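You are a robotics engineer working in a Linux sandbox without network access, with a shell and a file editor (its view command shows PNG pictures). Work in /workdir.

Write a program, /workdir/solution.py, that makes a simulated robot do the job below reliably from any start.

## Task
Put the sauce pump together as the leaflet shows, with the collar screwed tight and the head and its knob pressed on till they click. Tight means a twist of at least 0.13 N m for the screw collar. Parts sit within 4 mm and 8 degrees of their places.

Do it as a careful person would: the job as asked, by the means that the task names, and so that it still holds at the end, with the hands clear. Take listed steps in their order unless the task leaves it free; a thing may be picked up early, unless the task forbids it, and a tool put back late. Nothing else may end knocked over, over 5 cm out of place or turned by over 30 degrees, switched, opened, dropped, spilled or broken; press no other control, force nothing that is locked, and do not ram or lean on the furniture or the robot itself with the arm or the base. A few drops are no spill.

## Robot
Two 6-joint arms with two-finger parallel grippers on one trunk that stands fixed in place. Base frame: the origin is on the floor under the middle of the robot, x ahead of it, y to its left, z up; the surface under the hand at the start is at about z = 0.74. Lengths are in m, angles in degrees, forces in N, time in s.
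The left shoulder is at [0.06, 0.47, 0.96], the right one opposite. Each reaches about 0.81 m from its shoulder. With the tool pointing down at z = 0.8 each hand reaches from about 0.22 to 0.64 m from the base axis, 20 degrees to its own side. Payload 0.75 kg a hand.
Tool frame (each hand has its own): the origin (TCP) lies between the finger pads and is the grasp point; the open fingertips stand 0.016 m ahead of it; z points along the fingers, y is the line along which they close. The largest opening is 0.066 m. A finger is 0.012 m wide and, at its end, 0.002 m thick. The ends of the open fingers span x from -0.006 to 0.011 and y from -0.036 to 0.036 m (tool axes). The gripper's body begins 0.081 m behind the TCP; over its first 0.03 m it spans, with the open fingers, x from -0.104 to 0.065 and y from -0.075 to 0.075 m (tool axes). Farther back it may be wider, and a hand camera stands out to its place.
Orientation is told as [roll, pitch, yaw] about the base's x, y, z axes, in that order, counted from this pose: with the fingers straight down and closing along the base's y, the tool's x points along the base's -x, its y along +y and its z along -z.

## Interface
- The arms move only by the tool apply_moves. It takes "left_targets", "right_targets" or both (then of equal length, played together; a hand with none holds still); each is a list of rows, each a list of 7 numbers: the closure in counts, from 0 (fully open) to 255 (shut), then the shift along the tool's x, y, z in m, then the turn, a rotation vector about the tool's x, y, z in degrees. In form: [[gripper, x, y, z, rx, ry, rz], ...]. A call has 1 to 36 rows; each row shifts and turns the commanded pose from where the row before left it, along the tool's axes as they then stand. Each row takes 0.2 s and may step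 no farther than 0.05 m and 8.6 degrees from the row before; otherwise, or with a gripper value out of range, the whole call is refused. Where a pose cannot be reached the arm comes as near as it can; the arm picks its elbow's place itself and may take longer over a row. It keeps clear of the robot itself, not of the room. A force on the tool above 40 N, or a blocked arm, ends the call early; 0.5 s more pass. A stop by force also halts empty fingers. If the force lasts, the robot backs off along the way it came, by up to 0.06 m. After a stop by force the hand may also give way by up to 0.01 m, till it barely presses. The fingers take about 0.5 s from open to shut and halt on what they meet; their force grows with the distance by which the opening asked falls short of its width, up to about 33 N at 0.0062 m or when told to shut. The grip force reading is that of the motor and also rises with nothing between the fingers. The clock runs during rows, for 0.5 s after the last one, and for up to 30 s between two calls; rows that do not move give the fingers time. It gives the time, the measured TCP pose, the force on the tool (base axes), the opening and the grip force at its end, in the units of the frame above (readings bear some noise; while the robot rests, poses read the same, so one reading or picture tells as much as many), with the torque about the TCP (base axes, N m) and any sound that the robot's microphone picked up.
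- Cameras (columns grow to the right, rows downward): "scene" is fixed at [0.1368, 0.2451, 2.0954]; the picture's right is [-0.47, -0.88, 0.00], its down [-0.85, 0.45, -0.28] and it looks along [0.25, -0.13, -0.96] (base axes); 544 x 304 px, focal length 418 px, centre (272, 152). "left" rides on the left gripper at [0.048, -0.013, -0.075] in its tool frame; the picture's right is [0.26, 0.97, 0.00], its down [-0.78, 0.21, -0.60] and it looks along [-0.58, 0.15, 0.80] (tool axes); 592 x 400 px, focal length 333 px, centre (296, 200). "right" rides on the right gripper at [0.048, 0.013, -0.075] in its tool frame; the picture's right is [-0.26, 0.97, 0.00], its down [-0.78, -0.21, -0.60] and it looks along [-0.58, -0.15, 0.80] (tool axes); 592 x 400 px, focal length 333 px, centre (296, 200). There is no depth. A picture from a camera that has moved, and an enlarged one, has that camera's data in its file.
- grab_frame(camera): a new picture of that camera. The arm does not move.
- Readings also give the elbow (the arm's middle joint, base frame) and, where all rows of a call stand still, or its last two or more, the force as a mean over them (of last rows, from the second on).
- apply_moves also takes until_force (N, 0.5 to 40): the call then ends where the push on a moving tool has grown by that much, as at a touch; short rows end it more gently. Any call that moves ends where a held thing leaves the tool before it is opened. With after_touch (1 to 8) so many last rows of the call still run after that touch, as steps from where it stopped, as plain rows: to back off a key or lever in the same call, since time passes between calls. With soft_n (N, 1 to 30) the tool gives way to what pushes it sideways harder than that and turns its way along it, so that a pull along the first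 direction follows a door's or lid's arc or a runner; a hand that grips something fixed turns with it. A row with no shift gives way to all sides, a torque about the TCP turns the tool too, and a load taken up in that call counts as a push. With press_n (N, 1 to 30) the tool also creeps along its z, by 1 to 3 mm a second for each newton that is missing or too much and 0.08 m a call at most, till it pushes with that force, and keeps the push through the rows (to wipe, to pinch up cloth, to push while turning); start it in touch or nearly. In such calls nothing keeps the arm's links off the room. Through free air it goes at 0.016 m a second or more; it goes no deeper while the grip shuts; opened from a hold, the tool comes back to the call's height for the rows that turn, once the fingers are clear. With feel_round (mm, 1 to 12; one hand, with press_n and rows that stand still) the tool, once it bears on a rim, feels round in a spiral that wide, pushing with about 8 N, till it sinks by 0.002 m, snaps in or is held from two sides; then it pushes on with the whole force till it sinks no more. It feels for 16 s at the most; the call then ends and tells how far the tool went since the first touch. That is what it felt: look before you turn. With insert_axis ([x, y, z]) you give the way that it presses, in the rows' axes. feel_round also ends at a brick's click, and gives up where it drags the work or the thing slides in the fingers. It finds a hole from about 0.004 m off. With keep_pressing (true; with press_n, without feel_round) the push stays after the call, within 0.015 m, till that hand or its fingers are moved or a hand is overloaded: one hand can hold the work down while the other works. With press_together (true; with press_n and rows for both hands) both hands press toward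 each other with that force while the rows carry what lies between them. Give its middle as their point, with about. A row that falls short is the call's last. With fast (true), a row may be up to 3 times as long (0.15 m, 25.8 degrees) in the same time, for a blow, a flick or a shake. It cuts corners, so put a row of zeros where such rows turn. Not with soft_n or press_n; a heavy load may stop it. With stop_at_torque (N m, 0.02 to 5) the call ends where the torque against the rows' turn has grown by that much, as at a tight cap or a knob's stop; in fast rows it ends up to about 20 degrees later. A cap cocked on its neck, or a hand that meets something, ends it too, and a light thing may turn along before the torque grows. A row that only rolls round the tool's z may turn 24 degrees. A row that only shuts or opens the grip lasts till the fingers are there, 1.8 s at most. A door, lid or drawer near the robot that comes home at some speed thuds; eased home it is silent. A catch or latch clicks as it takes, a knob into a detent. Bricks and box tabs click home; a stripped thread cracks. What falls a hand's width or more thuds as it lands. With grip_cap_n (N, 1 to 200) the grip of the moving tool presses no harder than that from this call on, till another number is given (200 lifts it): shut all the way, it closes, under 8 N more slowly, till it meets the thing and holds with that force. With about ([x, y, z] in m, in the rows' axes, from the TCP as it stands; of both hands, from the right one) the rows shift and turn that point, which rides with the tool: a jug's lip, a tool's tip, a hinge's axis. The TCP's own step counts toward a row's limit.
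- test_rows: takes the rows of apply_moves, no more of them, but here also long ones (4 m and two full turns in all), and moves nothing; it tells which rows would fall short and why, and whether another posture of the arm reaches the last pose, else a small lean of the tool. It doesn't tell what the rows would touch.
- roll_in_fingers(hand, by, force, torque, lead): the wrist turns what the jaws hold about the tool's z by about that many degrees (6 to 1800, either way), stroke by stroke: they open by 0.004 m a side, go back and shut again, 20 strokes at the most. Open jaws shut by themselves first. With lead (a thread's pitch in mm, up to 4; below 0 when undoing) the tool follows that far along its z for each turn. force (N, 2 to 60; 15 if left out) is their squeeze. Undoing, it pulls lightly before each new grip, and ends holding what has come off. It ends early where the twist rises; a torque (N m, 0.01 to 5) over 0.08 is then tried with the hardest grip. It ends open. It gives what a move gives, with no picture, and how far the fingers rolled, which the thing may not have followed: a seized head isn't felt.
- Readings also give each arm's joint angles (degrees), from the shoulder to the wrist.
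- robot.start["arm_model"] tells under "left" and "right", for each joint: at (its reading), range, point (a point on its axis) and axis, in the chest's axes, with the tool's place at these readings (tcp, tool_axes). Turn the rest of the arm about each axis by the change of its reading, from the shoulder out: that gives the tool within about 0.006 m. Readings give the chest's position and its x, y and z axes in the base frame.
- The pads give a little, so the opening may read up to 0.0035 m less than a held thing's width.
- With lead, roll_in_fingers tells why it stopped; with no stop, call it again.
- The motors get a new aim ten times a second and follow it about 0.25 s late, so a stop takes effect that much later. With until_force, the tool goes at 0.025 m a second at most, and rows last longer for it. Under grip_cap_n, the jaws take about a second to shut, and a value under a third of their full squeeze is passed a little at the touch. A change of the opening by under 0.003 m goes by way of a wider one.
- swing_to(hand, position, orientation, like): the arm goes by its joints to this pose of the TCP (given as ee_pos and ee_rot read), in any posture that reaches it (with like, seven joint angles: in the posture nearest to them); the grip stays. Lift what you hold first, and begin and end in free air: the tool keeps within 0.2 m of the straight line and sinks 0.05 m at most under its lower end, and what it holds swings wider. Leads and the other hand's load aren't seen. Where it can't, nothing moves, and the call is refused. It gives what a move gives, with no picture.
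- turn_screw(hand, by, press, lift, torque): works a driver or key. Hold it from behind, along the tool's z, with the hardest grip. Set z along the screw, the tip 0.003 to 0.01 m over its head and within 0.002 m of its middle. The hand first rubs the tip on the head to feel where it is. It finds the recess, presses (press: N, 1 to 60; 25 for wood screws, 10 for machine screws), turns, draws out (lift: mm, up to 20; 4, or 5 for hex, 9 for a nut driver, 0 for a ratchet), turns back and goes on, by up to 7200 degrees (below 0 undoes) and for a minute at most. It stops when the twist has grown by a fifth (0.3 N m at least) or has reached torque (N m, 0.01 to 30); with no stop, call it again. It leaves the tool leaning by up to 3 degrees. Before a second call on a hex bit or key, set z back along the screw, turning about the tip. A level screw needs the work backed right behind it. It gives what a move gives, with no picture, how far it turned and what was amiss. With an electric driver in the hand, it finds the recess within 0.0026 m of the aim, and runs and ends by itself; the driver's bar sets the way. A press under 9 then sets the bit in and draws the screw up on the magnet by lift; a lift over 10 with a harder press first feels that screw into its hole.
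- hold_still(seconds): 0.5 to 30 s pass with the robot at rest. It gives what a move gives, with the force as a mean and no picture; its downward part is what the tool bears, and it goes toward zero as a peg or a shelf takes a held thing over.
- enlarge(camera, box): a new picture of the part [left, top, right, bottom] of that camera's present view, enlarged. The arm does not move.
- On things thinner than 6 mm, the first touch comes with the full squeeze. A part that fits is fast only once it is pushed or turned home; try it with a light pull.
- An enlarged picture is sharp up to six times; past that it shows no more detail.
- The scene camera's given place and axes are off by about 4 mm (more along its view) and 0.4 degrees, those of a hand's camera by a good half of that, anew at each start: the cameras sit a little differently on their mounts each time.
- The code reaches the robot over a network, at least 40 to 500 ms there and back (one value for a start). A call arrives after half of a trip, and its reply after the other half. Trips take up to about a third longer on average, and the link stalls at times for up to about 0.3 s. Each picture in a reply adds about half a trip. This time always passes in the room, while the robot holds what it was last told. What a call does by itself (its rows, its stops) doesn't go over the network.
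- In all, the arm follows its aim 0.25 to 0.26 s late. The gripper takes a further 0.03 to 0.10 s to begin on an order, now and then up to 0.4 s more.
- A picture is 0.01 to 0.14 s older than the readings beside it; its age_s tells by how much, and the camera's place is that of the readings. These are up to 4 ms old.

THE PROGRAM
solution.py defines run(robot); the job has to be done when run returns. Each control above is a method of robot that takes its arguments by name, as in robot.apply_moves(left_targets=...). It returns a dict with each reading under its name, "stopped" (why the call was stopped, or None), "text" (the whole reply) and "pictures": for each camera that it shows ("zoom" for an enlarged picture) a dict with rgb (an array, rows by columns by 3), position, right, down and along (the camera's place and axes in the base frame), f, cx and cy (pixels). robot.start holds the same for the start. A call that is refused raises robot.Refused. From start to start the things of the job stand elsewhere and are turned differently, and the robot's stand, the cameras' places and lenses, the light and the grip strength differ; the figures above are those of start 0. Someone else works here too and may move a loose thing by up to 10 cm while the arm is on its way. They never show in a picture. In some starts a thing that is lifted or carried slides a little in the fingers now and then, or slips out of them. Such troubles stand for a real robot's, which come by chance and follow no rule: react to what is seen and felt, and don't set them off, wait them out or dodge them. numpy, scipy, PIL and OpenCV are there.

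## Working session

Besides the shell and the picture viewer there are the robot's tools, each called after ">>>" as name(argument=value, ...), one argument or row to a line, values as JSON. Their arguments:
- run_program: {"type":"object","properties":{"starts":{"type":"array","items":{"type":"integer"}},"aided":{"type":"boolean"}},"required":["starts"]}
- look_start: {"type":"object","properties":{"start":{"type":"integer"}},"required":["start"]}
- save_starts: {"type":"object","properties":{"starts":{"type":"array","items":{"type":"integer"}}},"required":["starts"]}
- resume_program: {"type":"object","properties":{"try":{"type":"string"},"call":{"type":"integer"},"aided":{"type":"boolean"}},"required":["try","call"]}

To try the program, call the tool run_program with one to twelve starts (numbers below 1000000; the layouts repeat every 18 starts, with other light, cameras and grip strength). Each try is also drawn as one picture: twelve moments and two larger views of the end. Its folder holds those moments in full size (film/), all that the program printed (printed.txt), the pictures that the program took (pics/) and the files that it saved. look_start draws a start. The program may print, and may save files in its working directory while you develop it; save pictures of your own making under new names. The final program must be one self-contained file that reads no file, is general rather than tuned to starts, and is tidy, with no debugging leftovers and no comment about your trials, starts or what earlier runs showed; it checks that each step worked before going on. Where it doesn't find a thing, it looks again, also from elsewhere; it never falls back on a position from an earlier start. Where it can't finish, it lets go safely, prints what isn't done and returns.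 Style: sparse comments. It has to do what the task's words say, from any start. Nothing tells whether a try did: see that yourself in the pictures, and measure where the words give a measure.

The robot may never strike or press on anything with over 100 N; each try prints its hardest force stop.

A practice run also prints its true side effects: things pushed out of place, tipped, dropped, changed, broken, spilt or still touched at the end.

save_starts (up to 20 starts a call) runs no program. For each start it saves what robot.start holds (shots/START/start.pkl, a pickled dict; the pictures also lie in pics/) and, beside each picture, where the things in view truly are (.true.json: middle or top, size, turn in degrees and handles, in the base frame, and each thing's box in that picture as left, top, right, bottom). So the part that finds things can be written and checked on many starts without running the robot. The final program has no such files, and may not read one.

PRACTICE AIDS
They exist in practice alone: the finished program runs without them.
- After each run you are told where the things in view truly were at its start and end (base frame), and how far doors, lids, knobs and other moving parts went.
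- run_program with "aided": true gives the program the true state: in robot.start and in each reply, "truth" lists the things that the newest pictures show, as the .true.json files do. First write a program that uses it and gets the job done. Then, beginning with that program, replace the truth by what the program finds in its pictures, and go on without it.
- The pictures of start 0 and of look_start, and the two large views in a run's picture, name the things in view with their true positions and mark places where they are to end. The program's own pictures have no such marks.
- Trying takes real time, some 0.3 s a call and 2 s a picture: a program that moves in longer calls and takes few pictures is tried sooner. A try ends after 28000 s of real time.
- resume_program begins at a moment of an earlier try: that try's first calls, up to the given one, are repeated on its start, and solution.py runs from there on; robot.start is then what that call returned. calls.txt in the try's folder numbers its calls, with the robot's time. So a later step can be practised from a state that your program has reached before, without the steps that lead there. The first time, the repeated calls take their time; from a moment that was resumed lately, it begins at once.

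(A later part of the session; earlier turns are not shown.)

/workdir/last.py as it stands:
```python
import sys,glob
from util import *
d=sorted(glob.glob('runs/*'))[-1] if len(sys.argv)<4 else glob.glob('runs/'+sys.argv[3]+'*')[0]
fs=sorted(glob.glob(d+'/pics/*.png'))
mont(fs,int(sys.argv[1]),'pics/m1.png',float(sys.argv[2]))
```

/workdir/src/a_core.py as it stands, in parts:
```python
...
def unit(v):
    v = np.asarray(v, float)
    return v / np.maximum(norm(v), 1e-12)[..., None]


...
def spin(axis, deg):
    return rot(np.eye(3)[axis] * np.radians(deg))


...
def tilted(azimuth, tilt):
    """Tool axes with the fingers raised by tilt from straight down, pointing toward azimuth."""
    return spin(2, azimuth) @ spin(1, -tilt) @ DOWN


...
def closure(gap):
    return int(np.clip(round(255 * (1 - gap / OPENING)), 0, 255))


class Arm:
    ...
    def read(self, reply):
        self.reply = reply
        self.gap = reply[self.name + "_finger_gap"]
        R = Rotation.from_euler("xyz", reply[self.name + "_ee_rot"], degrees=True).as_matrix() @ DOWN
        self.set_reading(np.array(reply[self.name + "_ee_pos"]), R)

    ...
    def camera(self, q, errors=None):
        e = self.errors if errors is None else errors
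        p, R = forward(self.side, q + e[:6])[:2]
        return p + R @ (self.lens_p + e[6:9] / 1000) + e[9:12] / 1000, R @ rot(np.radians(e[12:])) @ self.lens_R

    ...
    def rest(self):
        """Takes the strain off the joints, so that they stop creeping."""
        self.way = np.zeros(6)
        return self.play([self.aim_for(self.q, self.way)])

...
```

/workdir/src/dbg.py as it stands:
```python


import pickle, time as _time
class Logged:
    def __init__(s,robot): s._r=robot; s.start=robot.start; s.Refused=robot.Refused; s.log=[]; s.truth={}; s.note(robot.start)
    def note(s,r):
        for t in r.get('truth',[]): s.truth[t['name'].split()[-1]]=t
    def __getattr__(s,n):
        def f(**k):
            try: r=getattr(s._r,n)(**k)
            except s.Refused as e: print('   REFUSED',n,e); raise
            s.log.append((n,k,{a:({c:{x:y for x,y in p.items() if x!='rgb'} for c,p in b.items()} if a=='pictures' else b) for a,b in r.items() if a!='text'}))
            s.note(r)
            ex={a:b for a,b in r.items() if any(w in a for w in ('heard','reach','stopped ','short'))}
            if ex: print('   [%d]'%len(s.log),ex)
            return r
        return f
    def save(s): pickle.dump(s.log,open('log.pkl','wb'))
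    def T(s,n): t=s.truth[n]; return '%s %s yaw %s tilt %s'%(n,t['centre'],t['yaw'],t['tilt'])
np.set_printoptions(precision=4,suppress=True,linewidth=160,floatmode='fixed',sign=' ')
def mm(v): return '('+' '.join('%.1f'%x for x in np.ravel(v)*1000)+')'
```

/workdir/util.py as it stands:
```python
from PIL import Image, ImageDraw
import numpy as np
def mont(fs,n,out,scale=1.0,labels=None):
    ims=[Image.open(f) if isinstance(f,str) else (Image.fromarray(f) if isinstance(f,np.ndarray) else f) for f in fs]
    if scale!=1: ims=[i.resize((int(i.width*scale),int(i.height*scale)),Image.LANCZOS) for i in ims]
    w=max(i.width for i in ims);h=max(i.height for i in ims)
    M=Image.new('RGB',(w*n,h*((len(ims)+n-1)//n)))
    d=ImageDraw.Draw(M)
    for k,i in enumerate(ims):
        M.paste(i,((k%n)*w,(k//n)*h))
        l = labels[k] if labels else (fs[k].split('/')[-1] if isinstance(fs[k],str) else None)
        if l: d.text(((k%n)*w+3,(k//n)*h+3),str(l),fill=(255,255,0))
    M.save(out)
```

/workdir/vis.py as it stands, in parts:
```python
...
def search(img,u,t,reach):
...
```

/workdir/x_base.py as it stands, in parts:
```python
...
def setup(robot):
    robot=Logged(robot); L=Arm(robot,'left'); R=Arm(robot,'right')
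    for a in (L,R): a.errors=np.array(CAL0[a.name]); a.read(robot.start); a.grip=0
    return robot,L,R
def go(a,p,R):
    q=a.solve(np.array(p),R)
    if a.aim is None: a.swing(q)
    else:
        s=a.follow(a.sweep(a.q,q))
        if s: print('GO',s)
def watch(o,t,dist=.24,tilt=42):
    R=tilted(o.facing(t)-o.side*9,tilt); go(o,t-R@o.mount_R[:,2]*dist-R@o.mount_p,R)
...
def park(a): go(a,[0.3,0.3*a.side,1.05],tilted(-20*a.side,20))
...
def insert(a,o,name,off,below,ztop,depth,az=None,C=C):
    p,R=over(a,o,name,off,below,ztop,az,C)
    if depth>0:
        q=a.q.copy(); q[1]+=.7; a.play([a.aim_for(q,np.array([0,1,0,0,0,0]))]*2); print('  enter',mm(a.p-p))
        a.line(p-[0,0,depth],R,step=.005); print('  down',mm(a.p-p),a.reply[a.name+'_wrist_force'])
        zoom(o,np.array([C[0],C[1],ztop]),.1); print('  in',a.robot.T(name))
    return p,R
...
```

>>> resume_program(
  try="022_start0",
  call=212,
  aided=true,
)

```text
start 0: the program ran to its end; ended at 427 s after 51 calls; force stops 1, the hardest at 43 N; side effects: none; picture: runs/023_start0/film.png
truly, at the start (base frame, m): pump barrel middle [0.628, -0.06, 0.806], turned 132.0 degrees; valve ball middle [0.549, 0.345, 0.758], turned -34.0 degrees; pump spring middle [0.343, 0.125, 0.77], turned -33.0 degrees; pump plunger middle [0.535, 0.25, 0.8], turned -90.0 degrees; screw collar middle [0.525, 0.169, 0.771], turned -20.0 degrees; pump head middle [0.507, -0.213, 0.768], turned -5.0 degrees; push knob middle [0.353, 0.001, 0.75], turned 101.0 degrees; sauce crock middle [0.505, 0.01, 0.804], turned -90.0 degrees; green prep board middle [0.535, 0.01, 0.749], turned -90.0 degrees; brown drumette middle [0.47, -0.438, 0.758], turned -176.0 degrees
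truly, at the end (base frame, m): pump plunger middle [0.501, 0.013, 0.888], turned -66.0 degrees; screw collar middle [0.501, 0.013, 0.862], turned -46.0 degrees; pump head middle [0.468, 0.005, 0.939], turned -76.0 degrees; push knob middle [0.5, 0.013, 0.958], turned 60.0 degrees; sauce crock middle [0.501, 0.013, 0.804], turned -96.0 degrees; green prep board middle [0.536, 0.01, 0.749], turned -90.0 degrees; leaflet middle [0.818, -0.001, 0.873], turned -91.0 degrees; brown drumette middle [0.47, -0.438, 0.758], turned -176.0 degrees
0.0 4.5)
0.006 0 None (0.3 0.4 -4.9) [1.4, -1.6, 1.7] 0.0386 knob [0.5, 0.012, 0.963] yaw 59.0 tilt 0 23
   [24] {'heard': 'snap'}
0.01 0 None (0.4 0.1 -9.0) [0.6, 0.2, 1.6] 0.0386 knob [0.5, 0.012, 0.958] yaw 59.0 tilt 0 25
0.012 3 None (0.5 0.8 -12.1) [3.9, -2.9, 10.4] 0.0386 knob [0.5, 0.012, 0.958] yaw 59.0 tilt 0 27
knob [0.501, 0.012, 0.958] yaw 59.0 tilt 0 head [0.468, 0.005, 0.94] yaw -76.0 tilt 0
0 None (2.0 -2.5 3.4) [5.5, -5.5, 11.4] [0.04, 0.09, 0.03] [ 0.1497 -0.3289  0.4017 -0.1610  0.3354  0.1662] knob [0.5, 0.013, 0.958] yaw 59.0 tilt 0 plunger [0.5, 0.013, 0.888] yaw -66.0 tilt 0  35
4 None (1.1 -0.3 3.5) [5.8, -5.4, 14.1] [-0.07, -0.11, 0.01] [ 0.1298  0.6034  0.2899 -0.0670  1.2933  0.3546] knob [0.499, 0.014, 0.958] yaw 59.0 tilt 0 plunger [0.5, 0.013, 0.888] yaw -66.0 tilt 1  37
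8 None (-0.9 1.0 3.9) [5.4, -4.7, 18.0] [-0.14, -0.22, 0.03] [ 0.1054  1.4182  0.5067 -0.0011  1.4304  0.2074] knob [0.499, 0.014, 0.958] yaw 59.0 tilt 1 plunger [0.5, 0.013, 0.888] yaw -66.0 tilt 1  39
12 None (-1.3 1.8 4.5) [0.6, 0.1, 15.1] [-0.23, -0.19, -0.01] [ 0.0677  1.8491  0.8291  0.0440  0.9673  0.2825] knob [0.498, 0.015, 0.958] yaw 59.0 tilt 2 plunger [0.5, 0.013, 0.888] yaw -66.0 tilt 1  41
16 None (-1.6 2.1 4.4) [7.2, -7.8, 27.5] [-0.05, -0.16, -0.03] [ 0.0319  2.4417  1.7853 -0.0892  1.4158  0.2523] knob [0.498, 0.015, 0.958] yaw 59.0 tilt 3 plunger [0.5, 0.013, 0.888] yaw -66.0 tilt 1  43
20 None (-2.6 3.1 4.5) [10.4, -11.4, 32.9] [-0.09, -0.17, -0.04] [ 0.0743  3.2227  1.8923 -0.3084  1.9880  0.3713] knob [0.497, 0.016, 0.958] yaw 59.0 tilt 4 plunger [0.5, 0.013, 0.888] yaw -66.0 tilt 1  45
24 None (-4.2 5.4 5.0) [9.5, -9.6, 35.4] [-0.06, -0.03, -0.02] [ 0.1413  3.9807  2.0394 -0.0687  1.7867  0.2468] knob [0.496, 0.018, 0.958] yaw 59.0 tilt 7 plunger [0.499, 0.014, 0.888] yaw -66.0 tilt 2  47
   [48] {'stopped in row 3 (left hand)': 'the force on the tool passed its limit at 43 N (the readings are from after the stop); the commanded pose is now the measured one'}
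28 stopped in row 3 (left hand): the force on the tool passed its limit at 43 N (the readings are from after the stop); the commanded pose is now the measured one (-5.5 7.3 6.2) [-2.0, 1.7, 0.0] [-0.13, -0.07, -0.04] [ 0.0000  0.0000  0.0000  0.0000  0.0000  0.0000] knob [0.5, 0.013, 0.958] yaw 60.0 tilt 1 plunger [0.501, 0.013, 0.888] yaw -66.0 tilt 0  49
knob [0.5, 0.013, 0.958] yaw 60.0 tilt 1 head [0.468, 0.005, 0.939] yaw -76.0 tilt 1 crock [0.501, 0.013, 0.804] yaw -96.0 tilt 0
```

```bash
cd /workdir && python3 last.py 5 0.55; tail -c 3500 runs/023*/printed.txt | cut -c1-260 | head -12
```

```text
knob at (0.4 0.5 1.1) [ 67.9033  48.5655  80.7866 -47.0403  44.9106  98.3593]
  gap 0.0402 (0.7 -0.1 1.5)
  lifted knob [0.351, -0.001, 0.986] yaw 101.0 tilt 1 [ 0.3513  0.0011  0.9874] 0.0386
head [0.468, 0.004, 0.939] yaw -76.0 tilt 2 [ 0.5000  0.0120  0.9570] plunger [0.5, 0.012, 0.888] yaw -66.0 tilt 0
over knob [0.499, 0.011, 0.972] yaw 59.0 tilt 0 (-0.2 -0.0 4.5)
0.006 0 None (0.3 0.4 -4.9) [1.4, -1.6, 1.7] 0.0386 knob [0.5, 0.012, 0.963] yaw 59.0 tilt 0 23
   [24] {'heard': 'snap'}
0.01 0 None (0.4 0.1 -9.0) [0.6, 0.2, 1.6] 0.0386 knob [0.5, 0.012, 0.958] yaw 59.0 tilt 0 25
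0.012 3 None (0.5 0.8 -12.1) [3.9, -2.9, 10.4] 0.0386 knob [0.5, 0.012, 0.958] yaw 59.0 tilt 0 27
knob [0.501, 0.012, 0.958] yaw 59.0 tilt 0 head [0.468, 0.005, 0.94] yaw -76.0 tilt 0
0 None (2.0 -2.5 3.4) [5.5, -5.5, 11.4] [0.04, 0.09, 0.03] [ 0.1497 -0.3289  0.4017 -0.1610  0.3354  0.1662] knob [0.5, 0.013, 0.958] yaw 59.0 tilt 0 plunger [0.5, 0.013, 0.888] yaw -66.0 tilt 0  35
4 None (1.1 -0.3 3.5) [5.8, -5.4, 14.1] [-0.07, -0.11, 0.01] [ 0.1298  0.6034  0.2899 -0.0670  1.2933  0.3546] knob [0.499, 0.014, 0.958] yaw 59.0 tilt 0 plunger [0.5, 0.013, 0.888] yaw -66.0 tilt 1  37
```

View /workdir/pics/m1.png

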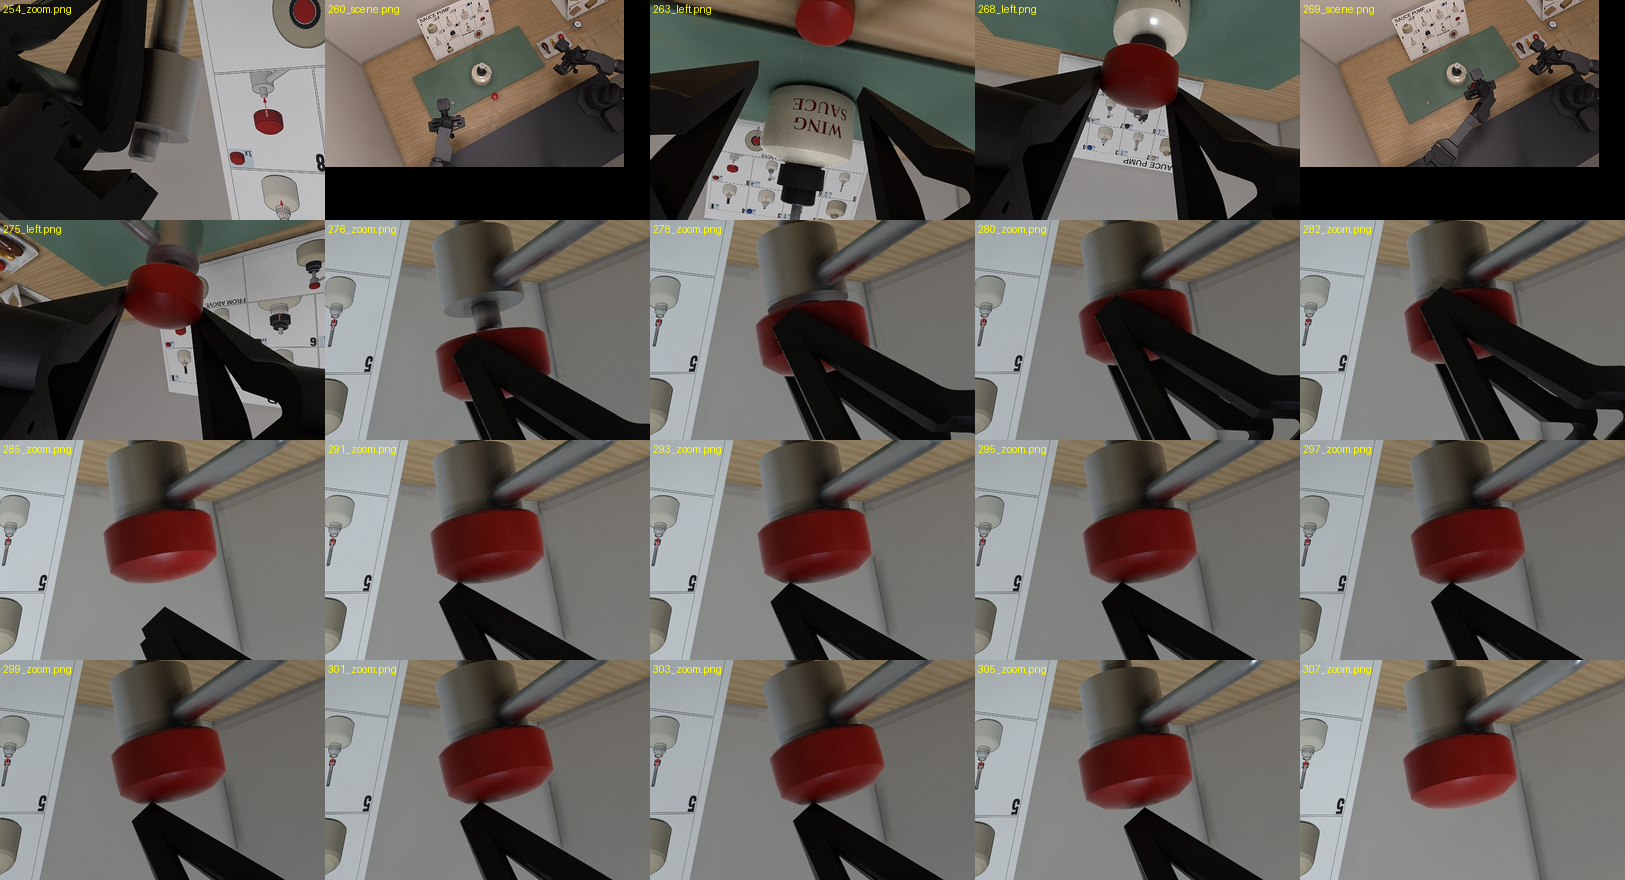

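```bash
cd /workdir && ls shots/0 shots/0/pics && python3 -c "
from util import *
mont(['shots/%d/pics/000_scene.png'%k for k in range(18)],4,'pics/m1.png',.75,labels=list(range(18)))"; ls runs/007_start0/pics | head -40 | tr '\n' ' '; sed -n '151,200p' layouts.txt | cut -c1-70
```

```text
shots/0:
pics
start.pkl

shots/0/pics:
000_left.json
000_left.png
000_left.true.json
000_right.json
000_right.png
000_right.true.json
000_scene.json
000_scene.png
000_scene.true.json
000_left.json 000_left.png 000_right.json 000_right.png 000_scene.json 000_scene.png 005_left.json 005_left.png 007_left.json 007_left.png 009_left.json 009_left.png 012_left.json 012_left.png 014_left.json 014_left.png 016_left.json 016_left.png 056_left.json 056_left.png 057_right.json 057_right.png 061_right.json 061_right.png 063_right.json 063_right.png 065_right.json 065_right.png 068_right.json 068_right.png 070_right.json 070_right.png      valve ball [0.474, 0.284, 0.758] [0.016, 0.016, 0.016] -37.0 0 [0
     pump spring [0.602, 0.302, 0.78] [0.023, 0.022, 0.06] 38.0 0 [0.7
     pump plunger [0.535, 0.25, 0.8] [0.024, 0.024, 0.1] -90.0 0 [0.75
     screw collar [0.477, 0.17, 0.771] [0.058, 0.058, 0.042] 40.0 0 [0
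     pump head [0.389, -0.045, 0.768] [0.03, 0.096, 0.036] -141.0 0 [0
     push knob [0.562, -0.093, 0.76] [0.04, 0.04, 0.02] 143.0 0 [0.75,
     sauce crock [0.505, 0.01, 0.804] [0.12, 0.12, 0.108] -90.0 0 [0.7
     green prep board [0.535, 0.01, 0.749] [0.76, 0.32, 0.018] -90.0 0
14 [0.3284, 0.1346, 1.0453] [0.2651, -0.1174, 1.0714] [0.0, 0.0001, 0.
     pump barrel [0.358, 0.269, 0.796] [0.045, 0.045, 0.112] -92.0 0 [
     valve ball [0.345, -0.025, 0.748] [0.016, 0.016, 0.016] -176.0 0 
     pump spring [0.504, 0.095, 0.78] [0.023, 0.022, 0.06] 172.0 0 [0.
     pump plunger [0.535, 0.25, 0.8] [0.024, 0.024, 0.1] -90.0 0 [0.75
     screw collar [0.428, -0.302, 0.771] [0.058, 0.058, 0.042] -146.0 
     pump head [0.471, -0.184, 0.768] [0.03, 0.096, 0.036] -179.0 0 [0
     push knob [0.409, 0.048, 0.76] [0.04, 0.04, 0.02] 178.0 0 [0.75, 
     sauce crock [0.505, 0.01, 0.804] [0.12, 0.12, 0.108] -90.0 0 [0.7
     green prep board [0.535, 0.01, 0.749] [0.76, 0.32, 0.018] -90.0 0
15 [0.3473, 0.067, 0.9943] [0.3649, -0.204, 1.0419] [-0.0001, -0.0001,
     pump barrel [0.337, 0.149, 0.796] [0.045, 0.045, 0.112] -31.0 0 [
     valve ball [0.443, 0.146, 0.758] [0.016, 0.016, 0.016] 30.0 0 [0.
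     pump spring [0.49, 0.162, 0.78] [0.023, 0.022, 0.06] -105.0 0 [0.
     pump plunger [0.535, 0.25, 0.8] [0.024, 0.024, 0.1] -90.0 0 [0.75
     screw collar [0.565, -0.262, 0.771] [0.058, 0.058, 0.042] 83.0 0 
     pump head [0.391, -0.24, 0.761] [0.03, 0.096, 0.036] 76.0 4 [0.74
     push knob [0.479, -0.333, 0.76] [0.04, 0.04, 0.02] -124.0 0 [0.75
     sauce crock [0.505, 0.01, 0.804] [0.12, 0.12, 0.108] -90.0 0 [0.7
     green prep board [0.535, 0.01, 0.749] [0.76, 0.32, 0.018] -90.0 0
     brown drumette [0.47, -0.438, 0.758] [0.082, 0.036, 0.028] -176.0
     yellow drumette [0.47, -0.499, 0.759] [0.082, 0.037, 0.029] -2.0 
     oblong dish [0.47, -0.5, 0.746] [0.125, 0.2, 0.012] 180.0 0 [0.74
16 [0.3097, 0.1725, 1.0824] [0.2704, -0.1041, 1.0778] [-0.0, -0.0001, 
     pump barrel [0.493, 0.32, 0.806] [0.045, 0.045, 0.112] -122.0 0 [
     valve ball [0.388, 0.069, 0.758] [0.016, 0.016, 0.016] -24.0 0 [0
     pump spring [0.476, 0.202, 0.78] [0.023, 0.022, 0.06] -16.0 0 [0.
     pump plunger [0.535, 0.25, 0.8] [0.024, 0.024, 0.1] -90.0 0 [0.75
     screw collar [0.546, -0.158, 0.771] [0.058, 0.058, 0.042] -14.0 0
     pump head [0.403, -0.008, 0.768] [0.03, 0.096, 0.036] -165.0 0 [0
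     push knob [0.482, -0.246, 0.76] [0.04, 0.04, 0.02] 86.0 0 [0.75, 
     sauce crock [0.505, 0.01, 0.804] [0.12, 0.12, 0.108] -90.0 0 [0.7
     green prep board [0.535, 0.01, 0.749] [0.76, 0.32, 0.018] -90.0 0
17 [0.3745, 0.1857, 0.9954] [0.3354, -0.1136, 0.9944] [0.0, 0.0001, 0.
     pump barrel [0.626, -0.047, 0.806] [0.045, 0.045, 0.112] 0.0 0 [0
     valve ball [0.482, -0.074, 0.758] [0.016, 0.016, 0.016] 25.0 0 [0
     pump spring [0.473, 0.229, 0.78] [0.023, 0.022, 0.06] -115.0 0 [0
     pump plunger [0.535, 0.25, 0.8] [0.024, 0.024, 0.1] -90.0 0 [0.75
     screw collar [0.343, 0.081, 0.761] [0.058, 0.058, 0.042] 29.0 0 [
     pump head [0.468, -0.2, 0.768] [0.03, 0.096, 0.036] 103.0 0 [0.75
     push knob [0.546, -0.288, 0.76] [0.04, 0.04, 0.02] -104.0 0 [0.75
     sauce crock [0.505, 0.01, 0.804] [0.12, 0.12, 0.108] -90.0 0 [0.7
```

View /workdir/pics/m1.png

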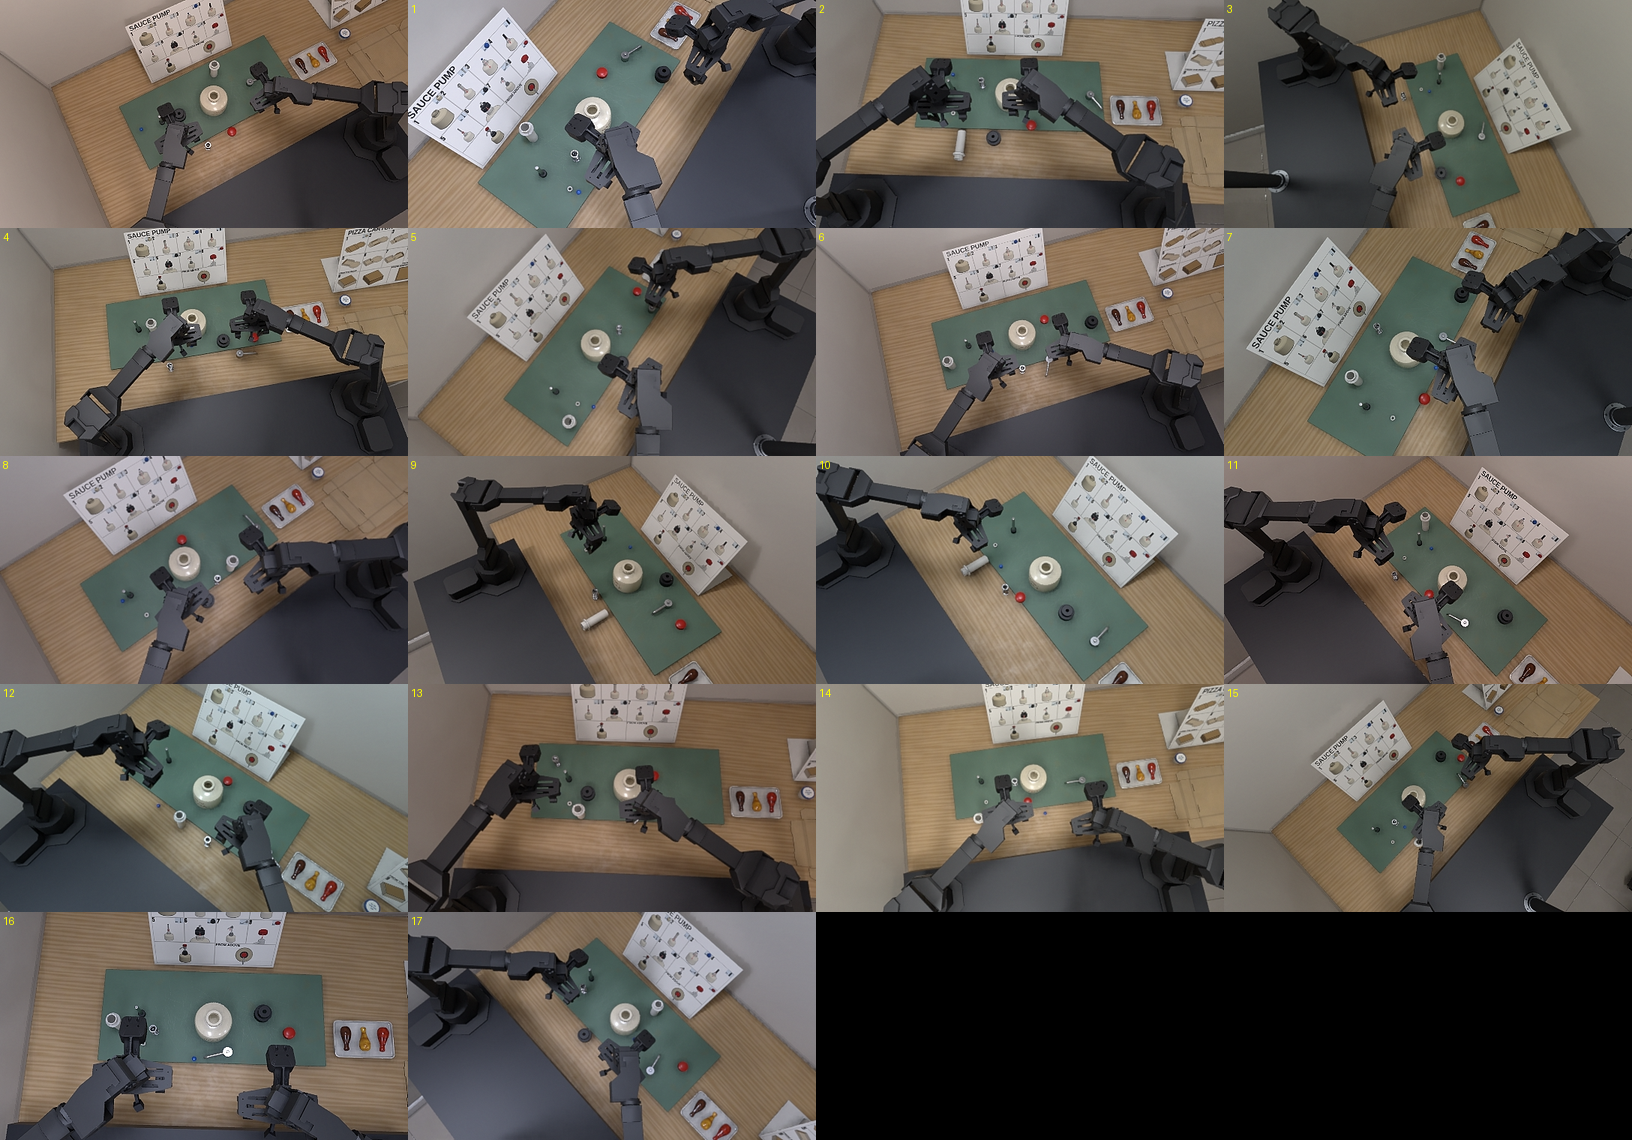

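```bash
cd /workdir && python3 -c "
from util import *
import cv2
fs=['runs/007_start0/pics/%03d_left.png'%k for k in (5,9,14)]+['runs/007_start0/pics/%03d_right.png'%k for k in (61,65,70)]
ims=[(255*(cv2.imread(f)[:,:,::-1]/255.)**.5).astype('uint8') for f in fs]
mont(ims,3,'pics/m1.png',1.0,labels=fs)"
```

```text
(no output)
```

View /workdir/pics/m1.png

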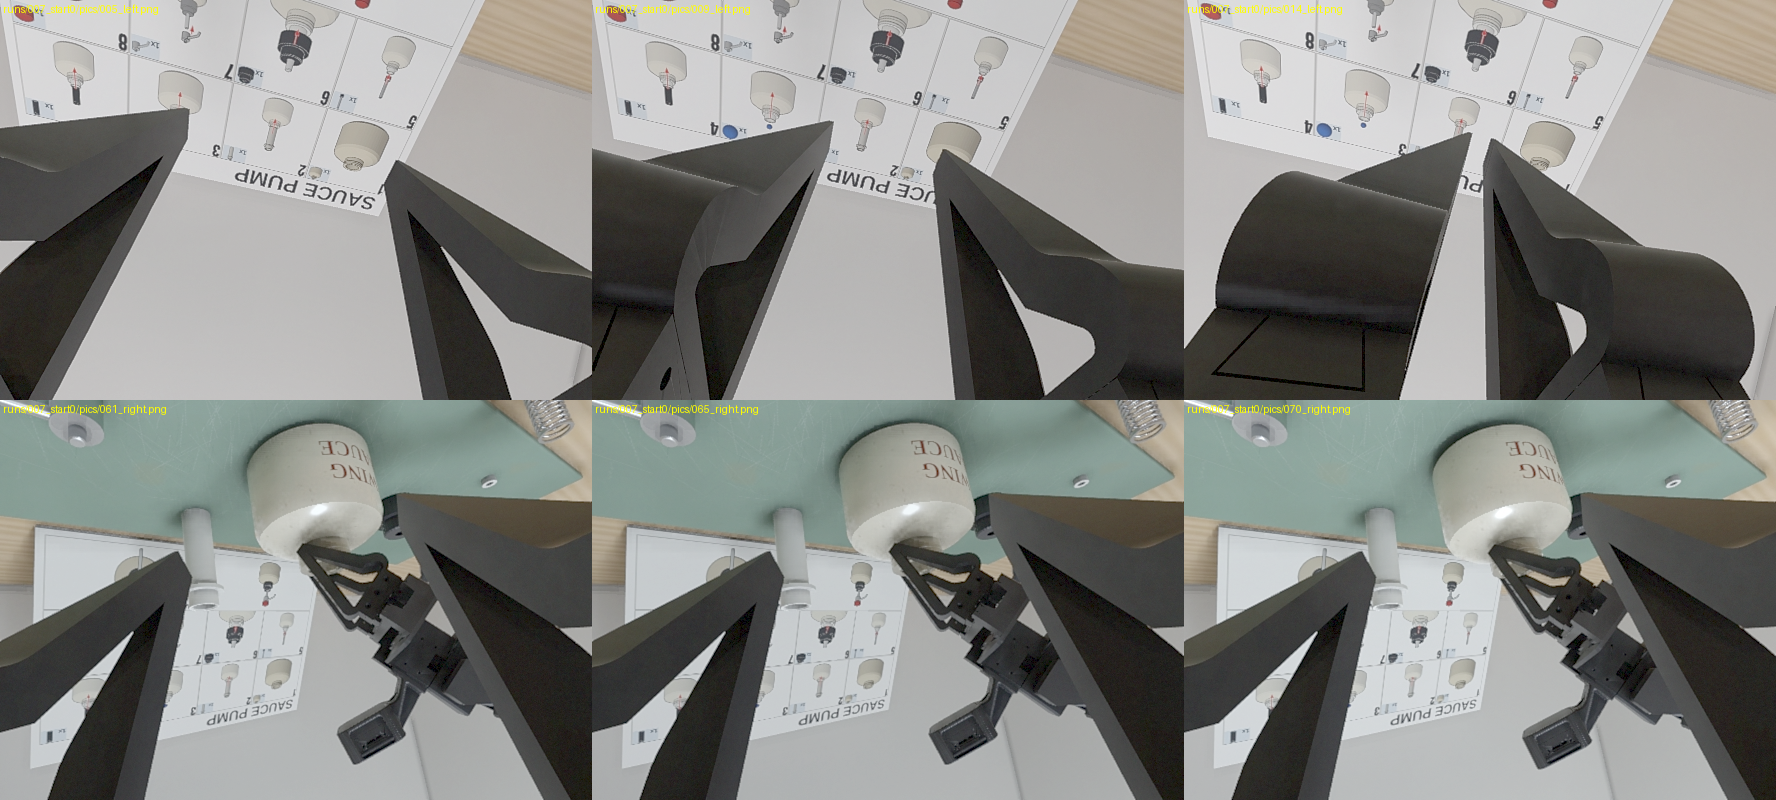

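```bash
cd /workdir && cat runs/007_start0/pics/005_left.json; echo; cat > an8.py <<'E'
import sys,json; sys.path.insert(0,'src')
from a_core import *
from vis import search
from util import *
np.set_printoptions(precision=2,suppress=True,linewidth=160)
side=1
lens_R = spin(2, -14.8 * side) @ np.array([[0, -0.802, -0.5973], [1, 0, 0], [0, -0.5973, 0.802]]); lens_R=Rotation.from_matrix(lens_R).as_matrix()
gaps=[.0661,.0502,.035,.0191,.0061]; ims=[cv2.imread('runs/007_start0/pics/%03d_left.png'%k)[:,:,::-1].astype('float32') for k in (5,7,9,12,14)]
def proj(X,t): D=(X-t)@lens_R; return np.array([295.5,199.5])+333.2*D[...,:2]/D[...,2:]
# hand-picked corners: (view, finger sign, name, pixel)
P=[(0,-1,'C',(188,109)),(0,-1,'B',(187,138)),(0,1,'C',(396,160)),(0,1,'B',(385,190)),(2,-1,'C',(241,121)),(2,-1,'B',(237,151)),(2,1,'C',(352,150)),(2,1,'B',(342,180)),(4,-1,'C',(287,132)),(4,1,'C',(306,139)),(4,1,'B',(299,168))]
def pt(v,s,g): return np.array([v[0],s*(g/2+v[1]),v[2]])
def res(x):
    t=x[:3]; M={'B':[-.006,x[3],x[7]],'C':[x[4],x[5],x[6]]}
    return np.r_[np.concatenate([proj(pt(M[n],s,gaps[k]),t)-u for k,s,n,u in P]),(x[6]+x[7]-.032)*1e4]
r=least_squares(res,[.048,-.013,-.075,0,.006,0,.016,.016],x_scale=.001); print(r.x*1000,r.fun)
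t=r.x[:3]
# lines: A-B, B-C, D-E
x=np.r_[r.x,-.006,.003,.002,.03,.02]
def model(x):
    B=np.array([-.006,x[3],x[7]]);C=x[4:7];A=np.array([x[8],x[9],-.04]);D=C+[0,x[10],0];E=np.array([x[11],x[12],-.02]); return A,B,C,D,E
Q=[(0,-1,'AB',(47,399)),(0,1,'AB',(425,399)),(2,-1,'AB',(136,399)),(2,1,'AB',(364,399)),(0,-1,'DE',(0,128)),(0,1,'DE',(591,277)),(2,-1,'DE',(50,160)),(2,1,'DE',(530,260)),(4,-1,'DE',(155,183)),(4,1,'DE',(460,245))]
def res2(y):
    m=dict(zip('ABCDE',model(np.r_[x[:8],y[:2],.002,y[2:]]))); o=[]
    for k,s,n,u in Q:
        a,b=[proj(pt(m[c],s,gaps[k]),t) for c in n]; d=unit(b-a); o.append(d[0]*(u[1]-a[1])-d[1]*(u[0]-a[0]))
    return o
r=least_squares(res2,[-.006,.003,.03,.02],x_scale=.001); print(r.x*1000,r.fun); x[8:]=[*r.x[:2],.002,*r.x[2:]]
def pts(x,g):
    A,B,C,D,E=model(x); X=[];T=[]
    for s in (-1,1):
        for a,b,n,lo,hi in ((B,A,14,.04,.8),(B,C,6,.2,.8),(D,E,12,.05,.75)):
            a,b=pt(a,s,g),pt(b,s,g); w=np.linspace(lo,hi,n)[:,None]; X.append(a+w*(b-a)); T.append(np.tile(unit(b-a),(n,1)))
    return np.concatenate(X),np.concatenate(T)
for reach in (5,3,2,2):
    M=[]
    for g,im in zip(gaps[:4],ims):
        X,T=pts(x,g); u=proj(X,x[:3]); tt=unit(proj(X+T*1e-4,x[:3])-u); n,off,st=search(cv2.GaussianBlur(im,(0,0),.8),u,tt,reach); M.append((g,u+n*off[:,None],n,(st>15)&(u[:,1]<396)&(u[:,0]>3)&(u[:,0]<588)))
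    r=least_squares(lambda x:np.r_[np.concatenate([((proj(pts(x,g)[0],x[:3])-u)*n).sum(1)[ok] for g,u,n,ok in M]),(x[6]+x[7]-.032)*1e4],x,x_scale=.001,loss='cauchy',f_scale=.5); x=r.x
    print(x*1000,np.median(abs(r.fun)),np.percentile(abs(r.fun),90))
print(np.array(model(x))*1000)
E
python3 an8.py
```

```text
{"position": [0.4738, 0.0345, 1.0035], "right": [-0.1826, 0.9554, -0.2324], "down": [-0.0416, 0.2286, 0.9726], "along": [0.9823, 0.1873, -0.0019], "f": 333.2, "cx": 296.0, "cy": 200.0, "age_s": 0.038}
[ 47.05 -12.34 -77.02  -0.3    2.79   0.28  17.82  14.18] [ 0.51  0.33 -1.68  3.5   0.31 -0.31  0.97 -2.85 -0.28  0.99 -0.53  2.14 -0.6  -1.19 -0.31 -2.93  0.09  1.22  1.83 -0.75 -0.23 -0.69  0.  ]
[-27.86   6.48  10.53  18.05] [-0.48  0.33  0.05 -0.93  1.36  4.88  1.79 -1.68 -2.29 -1.88]
[ 47.95 -12.25 -78.88  -0.13   3.57   0.04  16.12  15.88 -25.6    5.33   2.06  11.07  17.71] 0.12480903282894407 0.2821996788312576
[ 47.96 -12.26 -78.84  -0.1    3.58   0.01  16.1   15.9  -25.78   5.43   2.15  11.05  17.76] 0.12569035470204737 0.3172128562574426
[ 47.96 -12.26 -78.84  -0.1    3.59   0.01  16.08  15.92 -25.78   5.43   2.16  11.05  17.78] 0.12401610816425686 0.3164456696557764
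[ 47.97 -12.26 -78.83  -0.1    3.61   0.01  16.08  15.92 -25.77   5.43   2.13  11.04  17.83] 0.12755024759169495 0.3158841276011191
[[-25.77   5.43 -40.  ]
 [ -6.    -0.1   15.92]
 [  3.61   0.01  16.08]
 [  3.61   2.14  16.08]
 [ 11.04  17.83 -20.  ]]
```

```bash
cd /workdir && cat > x7.py <<'E'
def run(robot):
    robot,L,R=setup(robot); L.mount_p=np.array([.0492,-.01226,-.0788]); L.read(robot.start); out=[]
    try:
        park(L); park(R)
        T=np.array([.42,.06,1.0])
        for roll,az,tilt,gap in ((0,-40,60,.066),(90,-40,60,.066),(-90,-40,60,.066),(0,-40,60,.02),(0,-75,45,.066)):
            Rr=tilted(az,tilt)@spin(2,roll); L.grip=closure(gap); go(L,T,Rr); L.rest()
            if not out: watch(R,T-Rr[:,2]*.08,dist=.33,tilt=50); R.rest()
            pl=robot.grab_frame(camera='left')['pictures']['left']; pr=robot.grab_frame(camera='right')['pictures']['right']
            out.append((pr['rgb'],R.camera(R.q),L.p,L.R,L.gap,L.q))
        pickle.dump(out,open('hand.pkl','wb'))
    finally: robot.save()
E
cat src/a_core.py src/dbg.py x_base.py x7.py > solution.py
```

```text
(no output)
```

>>> run_program(
  starts=[0],
  aided=true,
)

```text
start 0: the program ran to its end; ended at 39 s after 24 calls; force stops 0; side effects: none; picture: runs/024_start0/film.png
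truly, at the start (base frame, m): pump barrel middle [0.628, -0.06, 0.806], turned 132.0 degrees; valve ball middle [0.549, 0.345, 0.758], turned -34.0 degrees; pump spring middle [0.343, 0.125, 0.77], turned -33.0 degrees; pump plunger middle [0.535, 0.25, 0.8], turned -90.0 degrees; screw collar middle [0.525, 0.169, 0.771], turned -20.0 degrees; pump head middle [0.507, -0.213, 0.768], turned -5.0 degrees; push knob middle [0.353, 0.001, 0.75], turned 101.0 degrees; sauce crock middle [0.505, 0.01, 0.804], turned -90.0 degrees; green prep board middle [0.535, 0.01, 0.749], turned -90.0 degrees; brown drumette middle [0.47, -0.438, 0.758], turned -176.0 degrees
truly, at the end (base frame, m): pump barrel middle [0.628, -0.06, 0.806], turned 132.0 degrees; valve ball middle [0.549, 0.345, 0.758], turned -34.0 degrees; pump spring middle [0.343, 0.125, 0.77], turned -33.0 degrees; pump plunger middle [0.535, 0.25, 0.8], turned -90.0 degrees; screw collar middle [0.525, 0.169, 0.771], turned -20.0 degrees; pump head middle [0.507, -0.213, 0.768], turned -5.0 degrees; push knob middle [0.353, 0.001, 0.75], turned 101.0 degrees; sauce crock middle [0.505, 0.01, 0.804], turned -90.0 degrees; green prep board middle [0.535, 0.01, 0.749], turned -90.0 degrees; leaflet middle [0.818, -0.001, 0.873], turned -91.0 degrees
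```

```bash
cd /workdir && cat > an9.py <<'E'
import sys,pickle; sys.path.insert(0,'src')
from a_core import *
from util import *
from scipy.spatial import ConvexHull
H=pickle.load(open('runs/024_start0/hand.pkl','rb'))
def box(x0,x1,y,z0,z1): return np.array([(x,s*y,z) for x in (x0,x1) for s in (-1,1) for z in (z0,z1)])
F=np.array([(-4.8,0,16),(4.8,0,16),(-4.8,2.2,16),(4.8,2.2,16),(-31,7,-58),(-31,17,-58),(13,0,-20),(12.2,18,-20),(24,0,-42),(24,32,-42),(24,0,-66),(24,32,-66),(-25,7,-70),(-25,20,-70)])/1000
def hand(g): return [F*[1,s,1]+[0,s*g/2,0] for s in (-1,1)]+[box(-.028,.024,.075,-.066,-.1),box(-.03,.03,.035,-.1,-.2),box(-.104,-.03,.025,-.075,-.13)]
ims=[]
for rgb,(cp,cR),p,R,g,q in H[:4]:
    im=cv2.resize((255*(rgb/255.)**.55).astype('uint8'),None,fx=2,fy=2,interpolation=cv2.INTER_CUBIC)
    def pr(X): D=(X@R.T+p-cp)@cR; return (np.array([296,200])+333.2*D[:,:2]/D[:,2:])*2-.5
    for P,c in zip(hand(g),[(255,0,0),(255,0,0),(0,0,255),(0,200,0),(255,0,255)]):
        cv2.polylines(im,[cv2.convexHull(pr(P).astype('float32')).round().astype('int32')],True,c,1)
    ims.append(im[150:750,250:1050])
mont(ims,2,'pics/m1.png')
E
python3 an9.py
```

```text
(no output)
```

View /workdir/pics/m1.png

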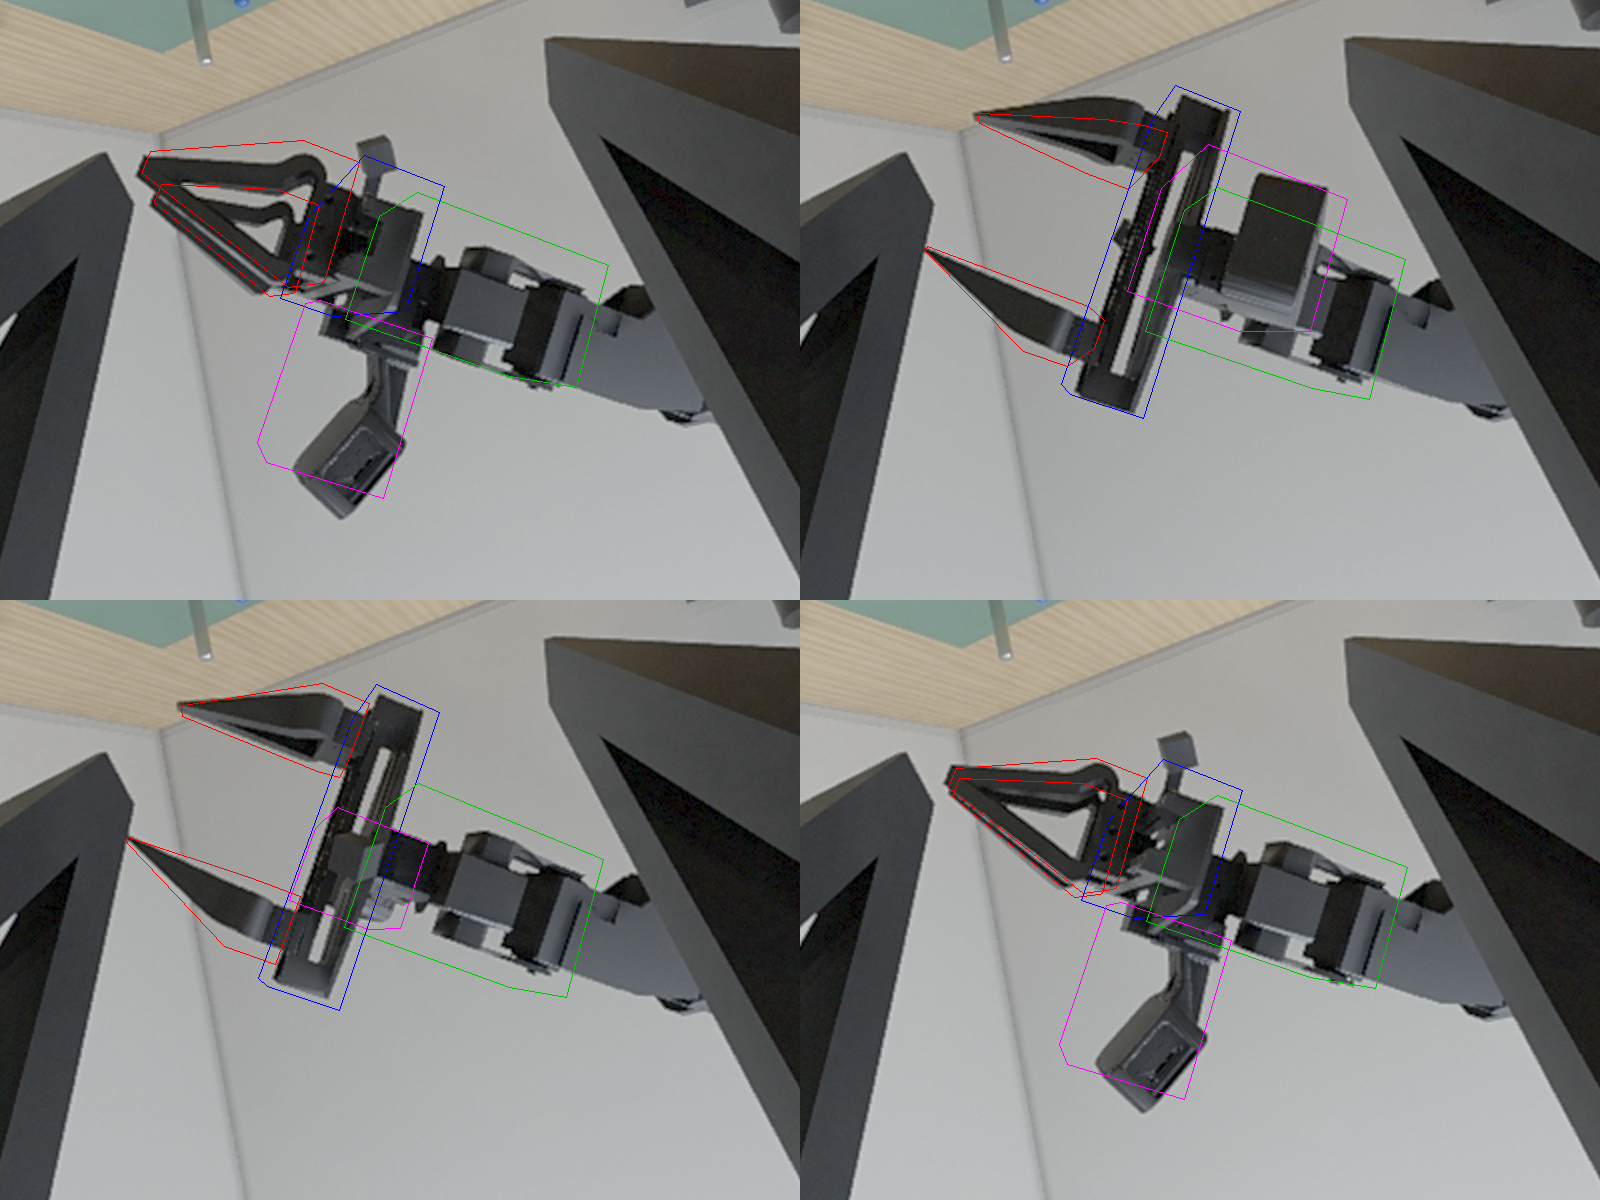

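```bash
cd /workdir && python3 -c "
from util import *
import glob
fs=sorted(glob.glob('runs/010_start0/pics/*.png'))[3:]
mont(fs,6,'pics/m1.png',.48)"
```

```text
(no output)
```

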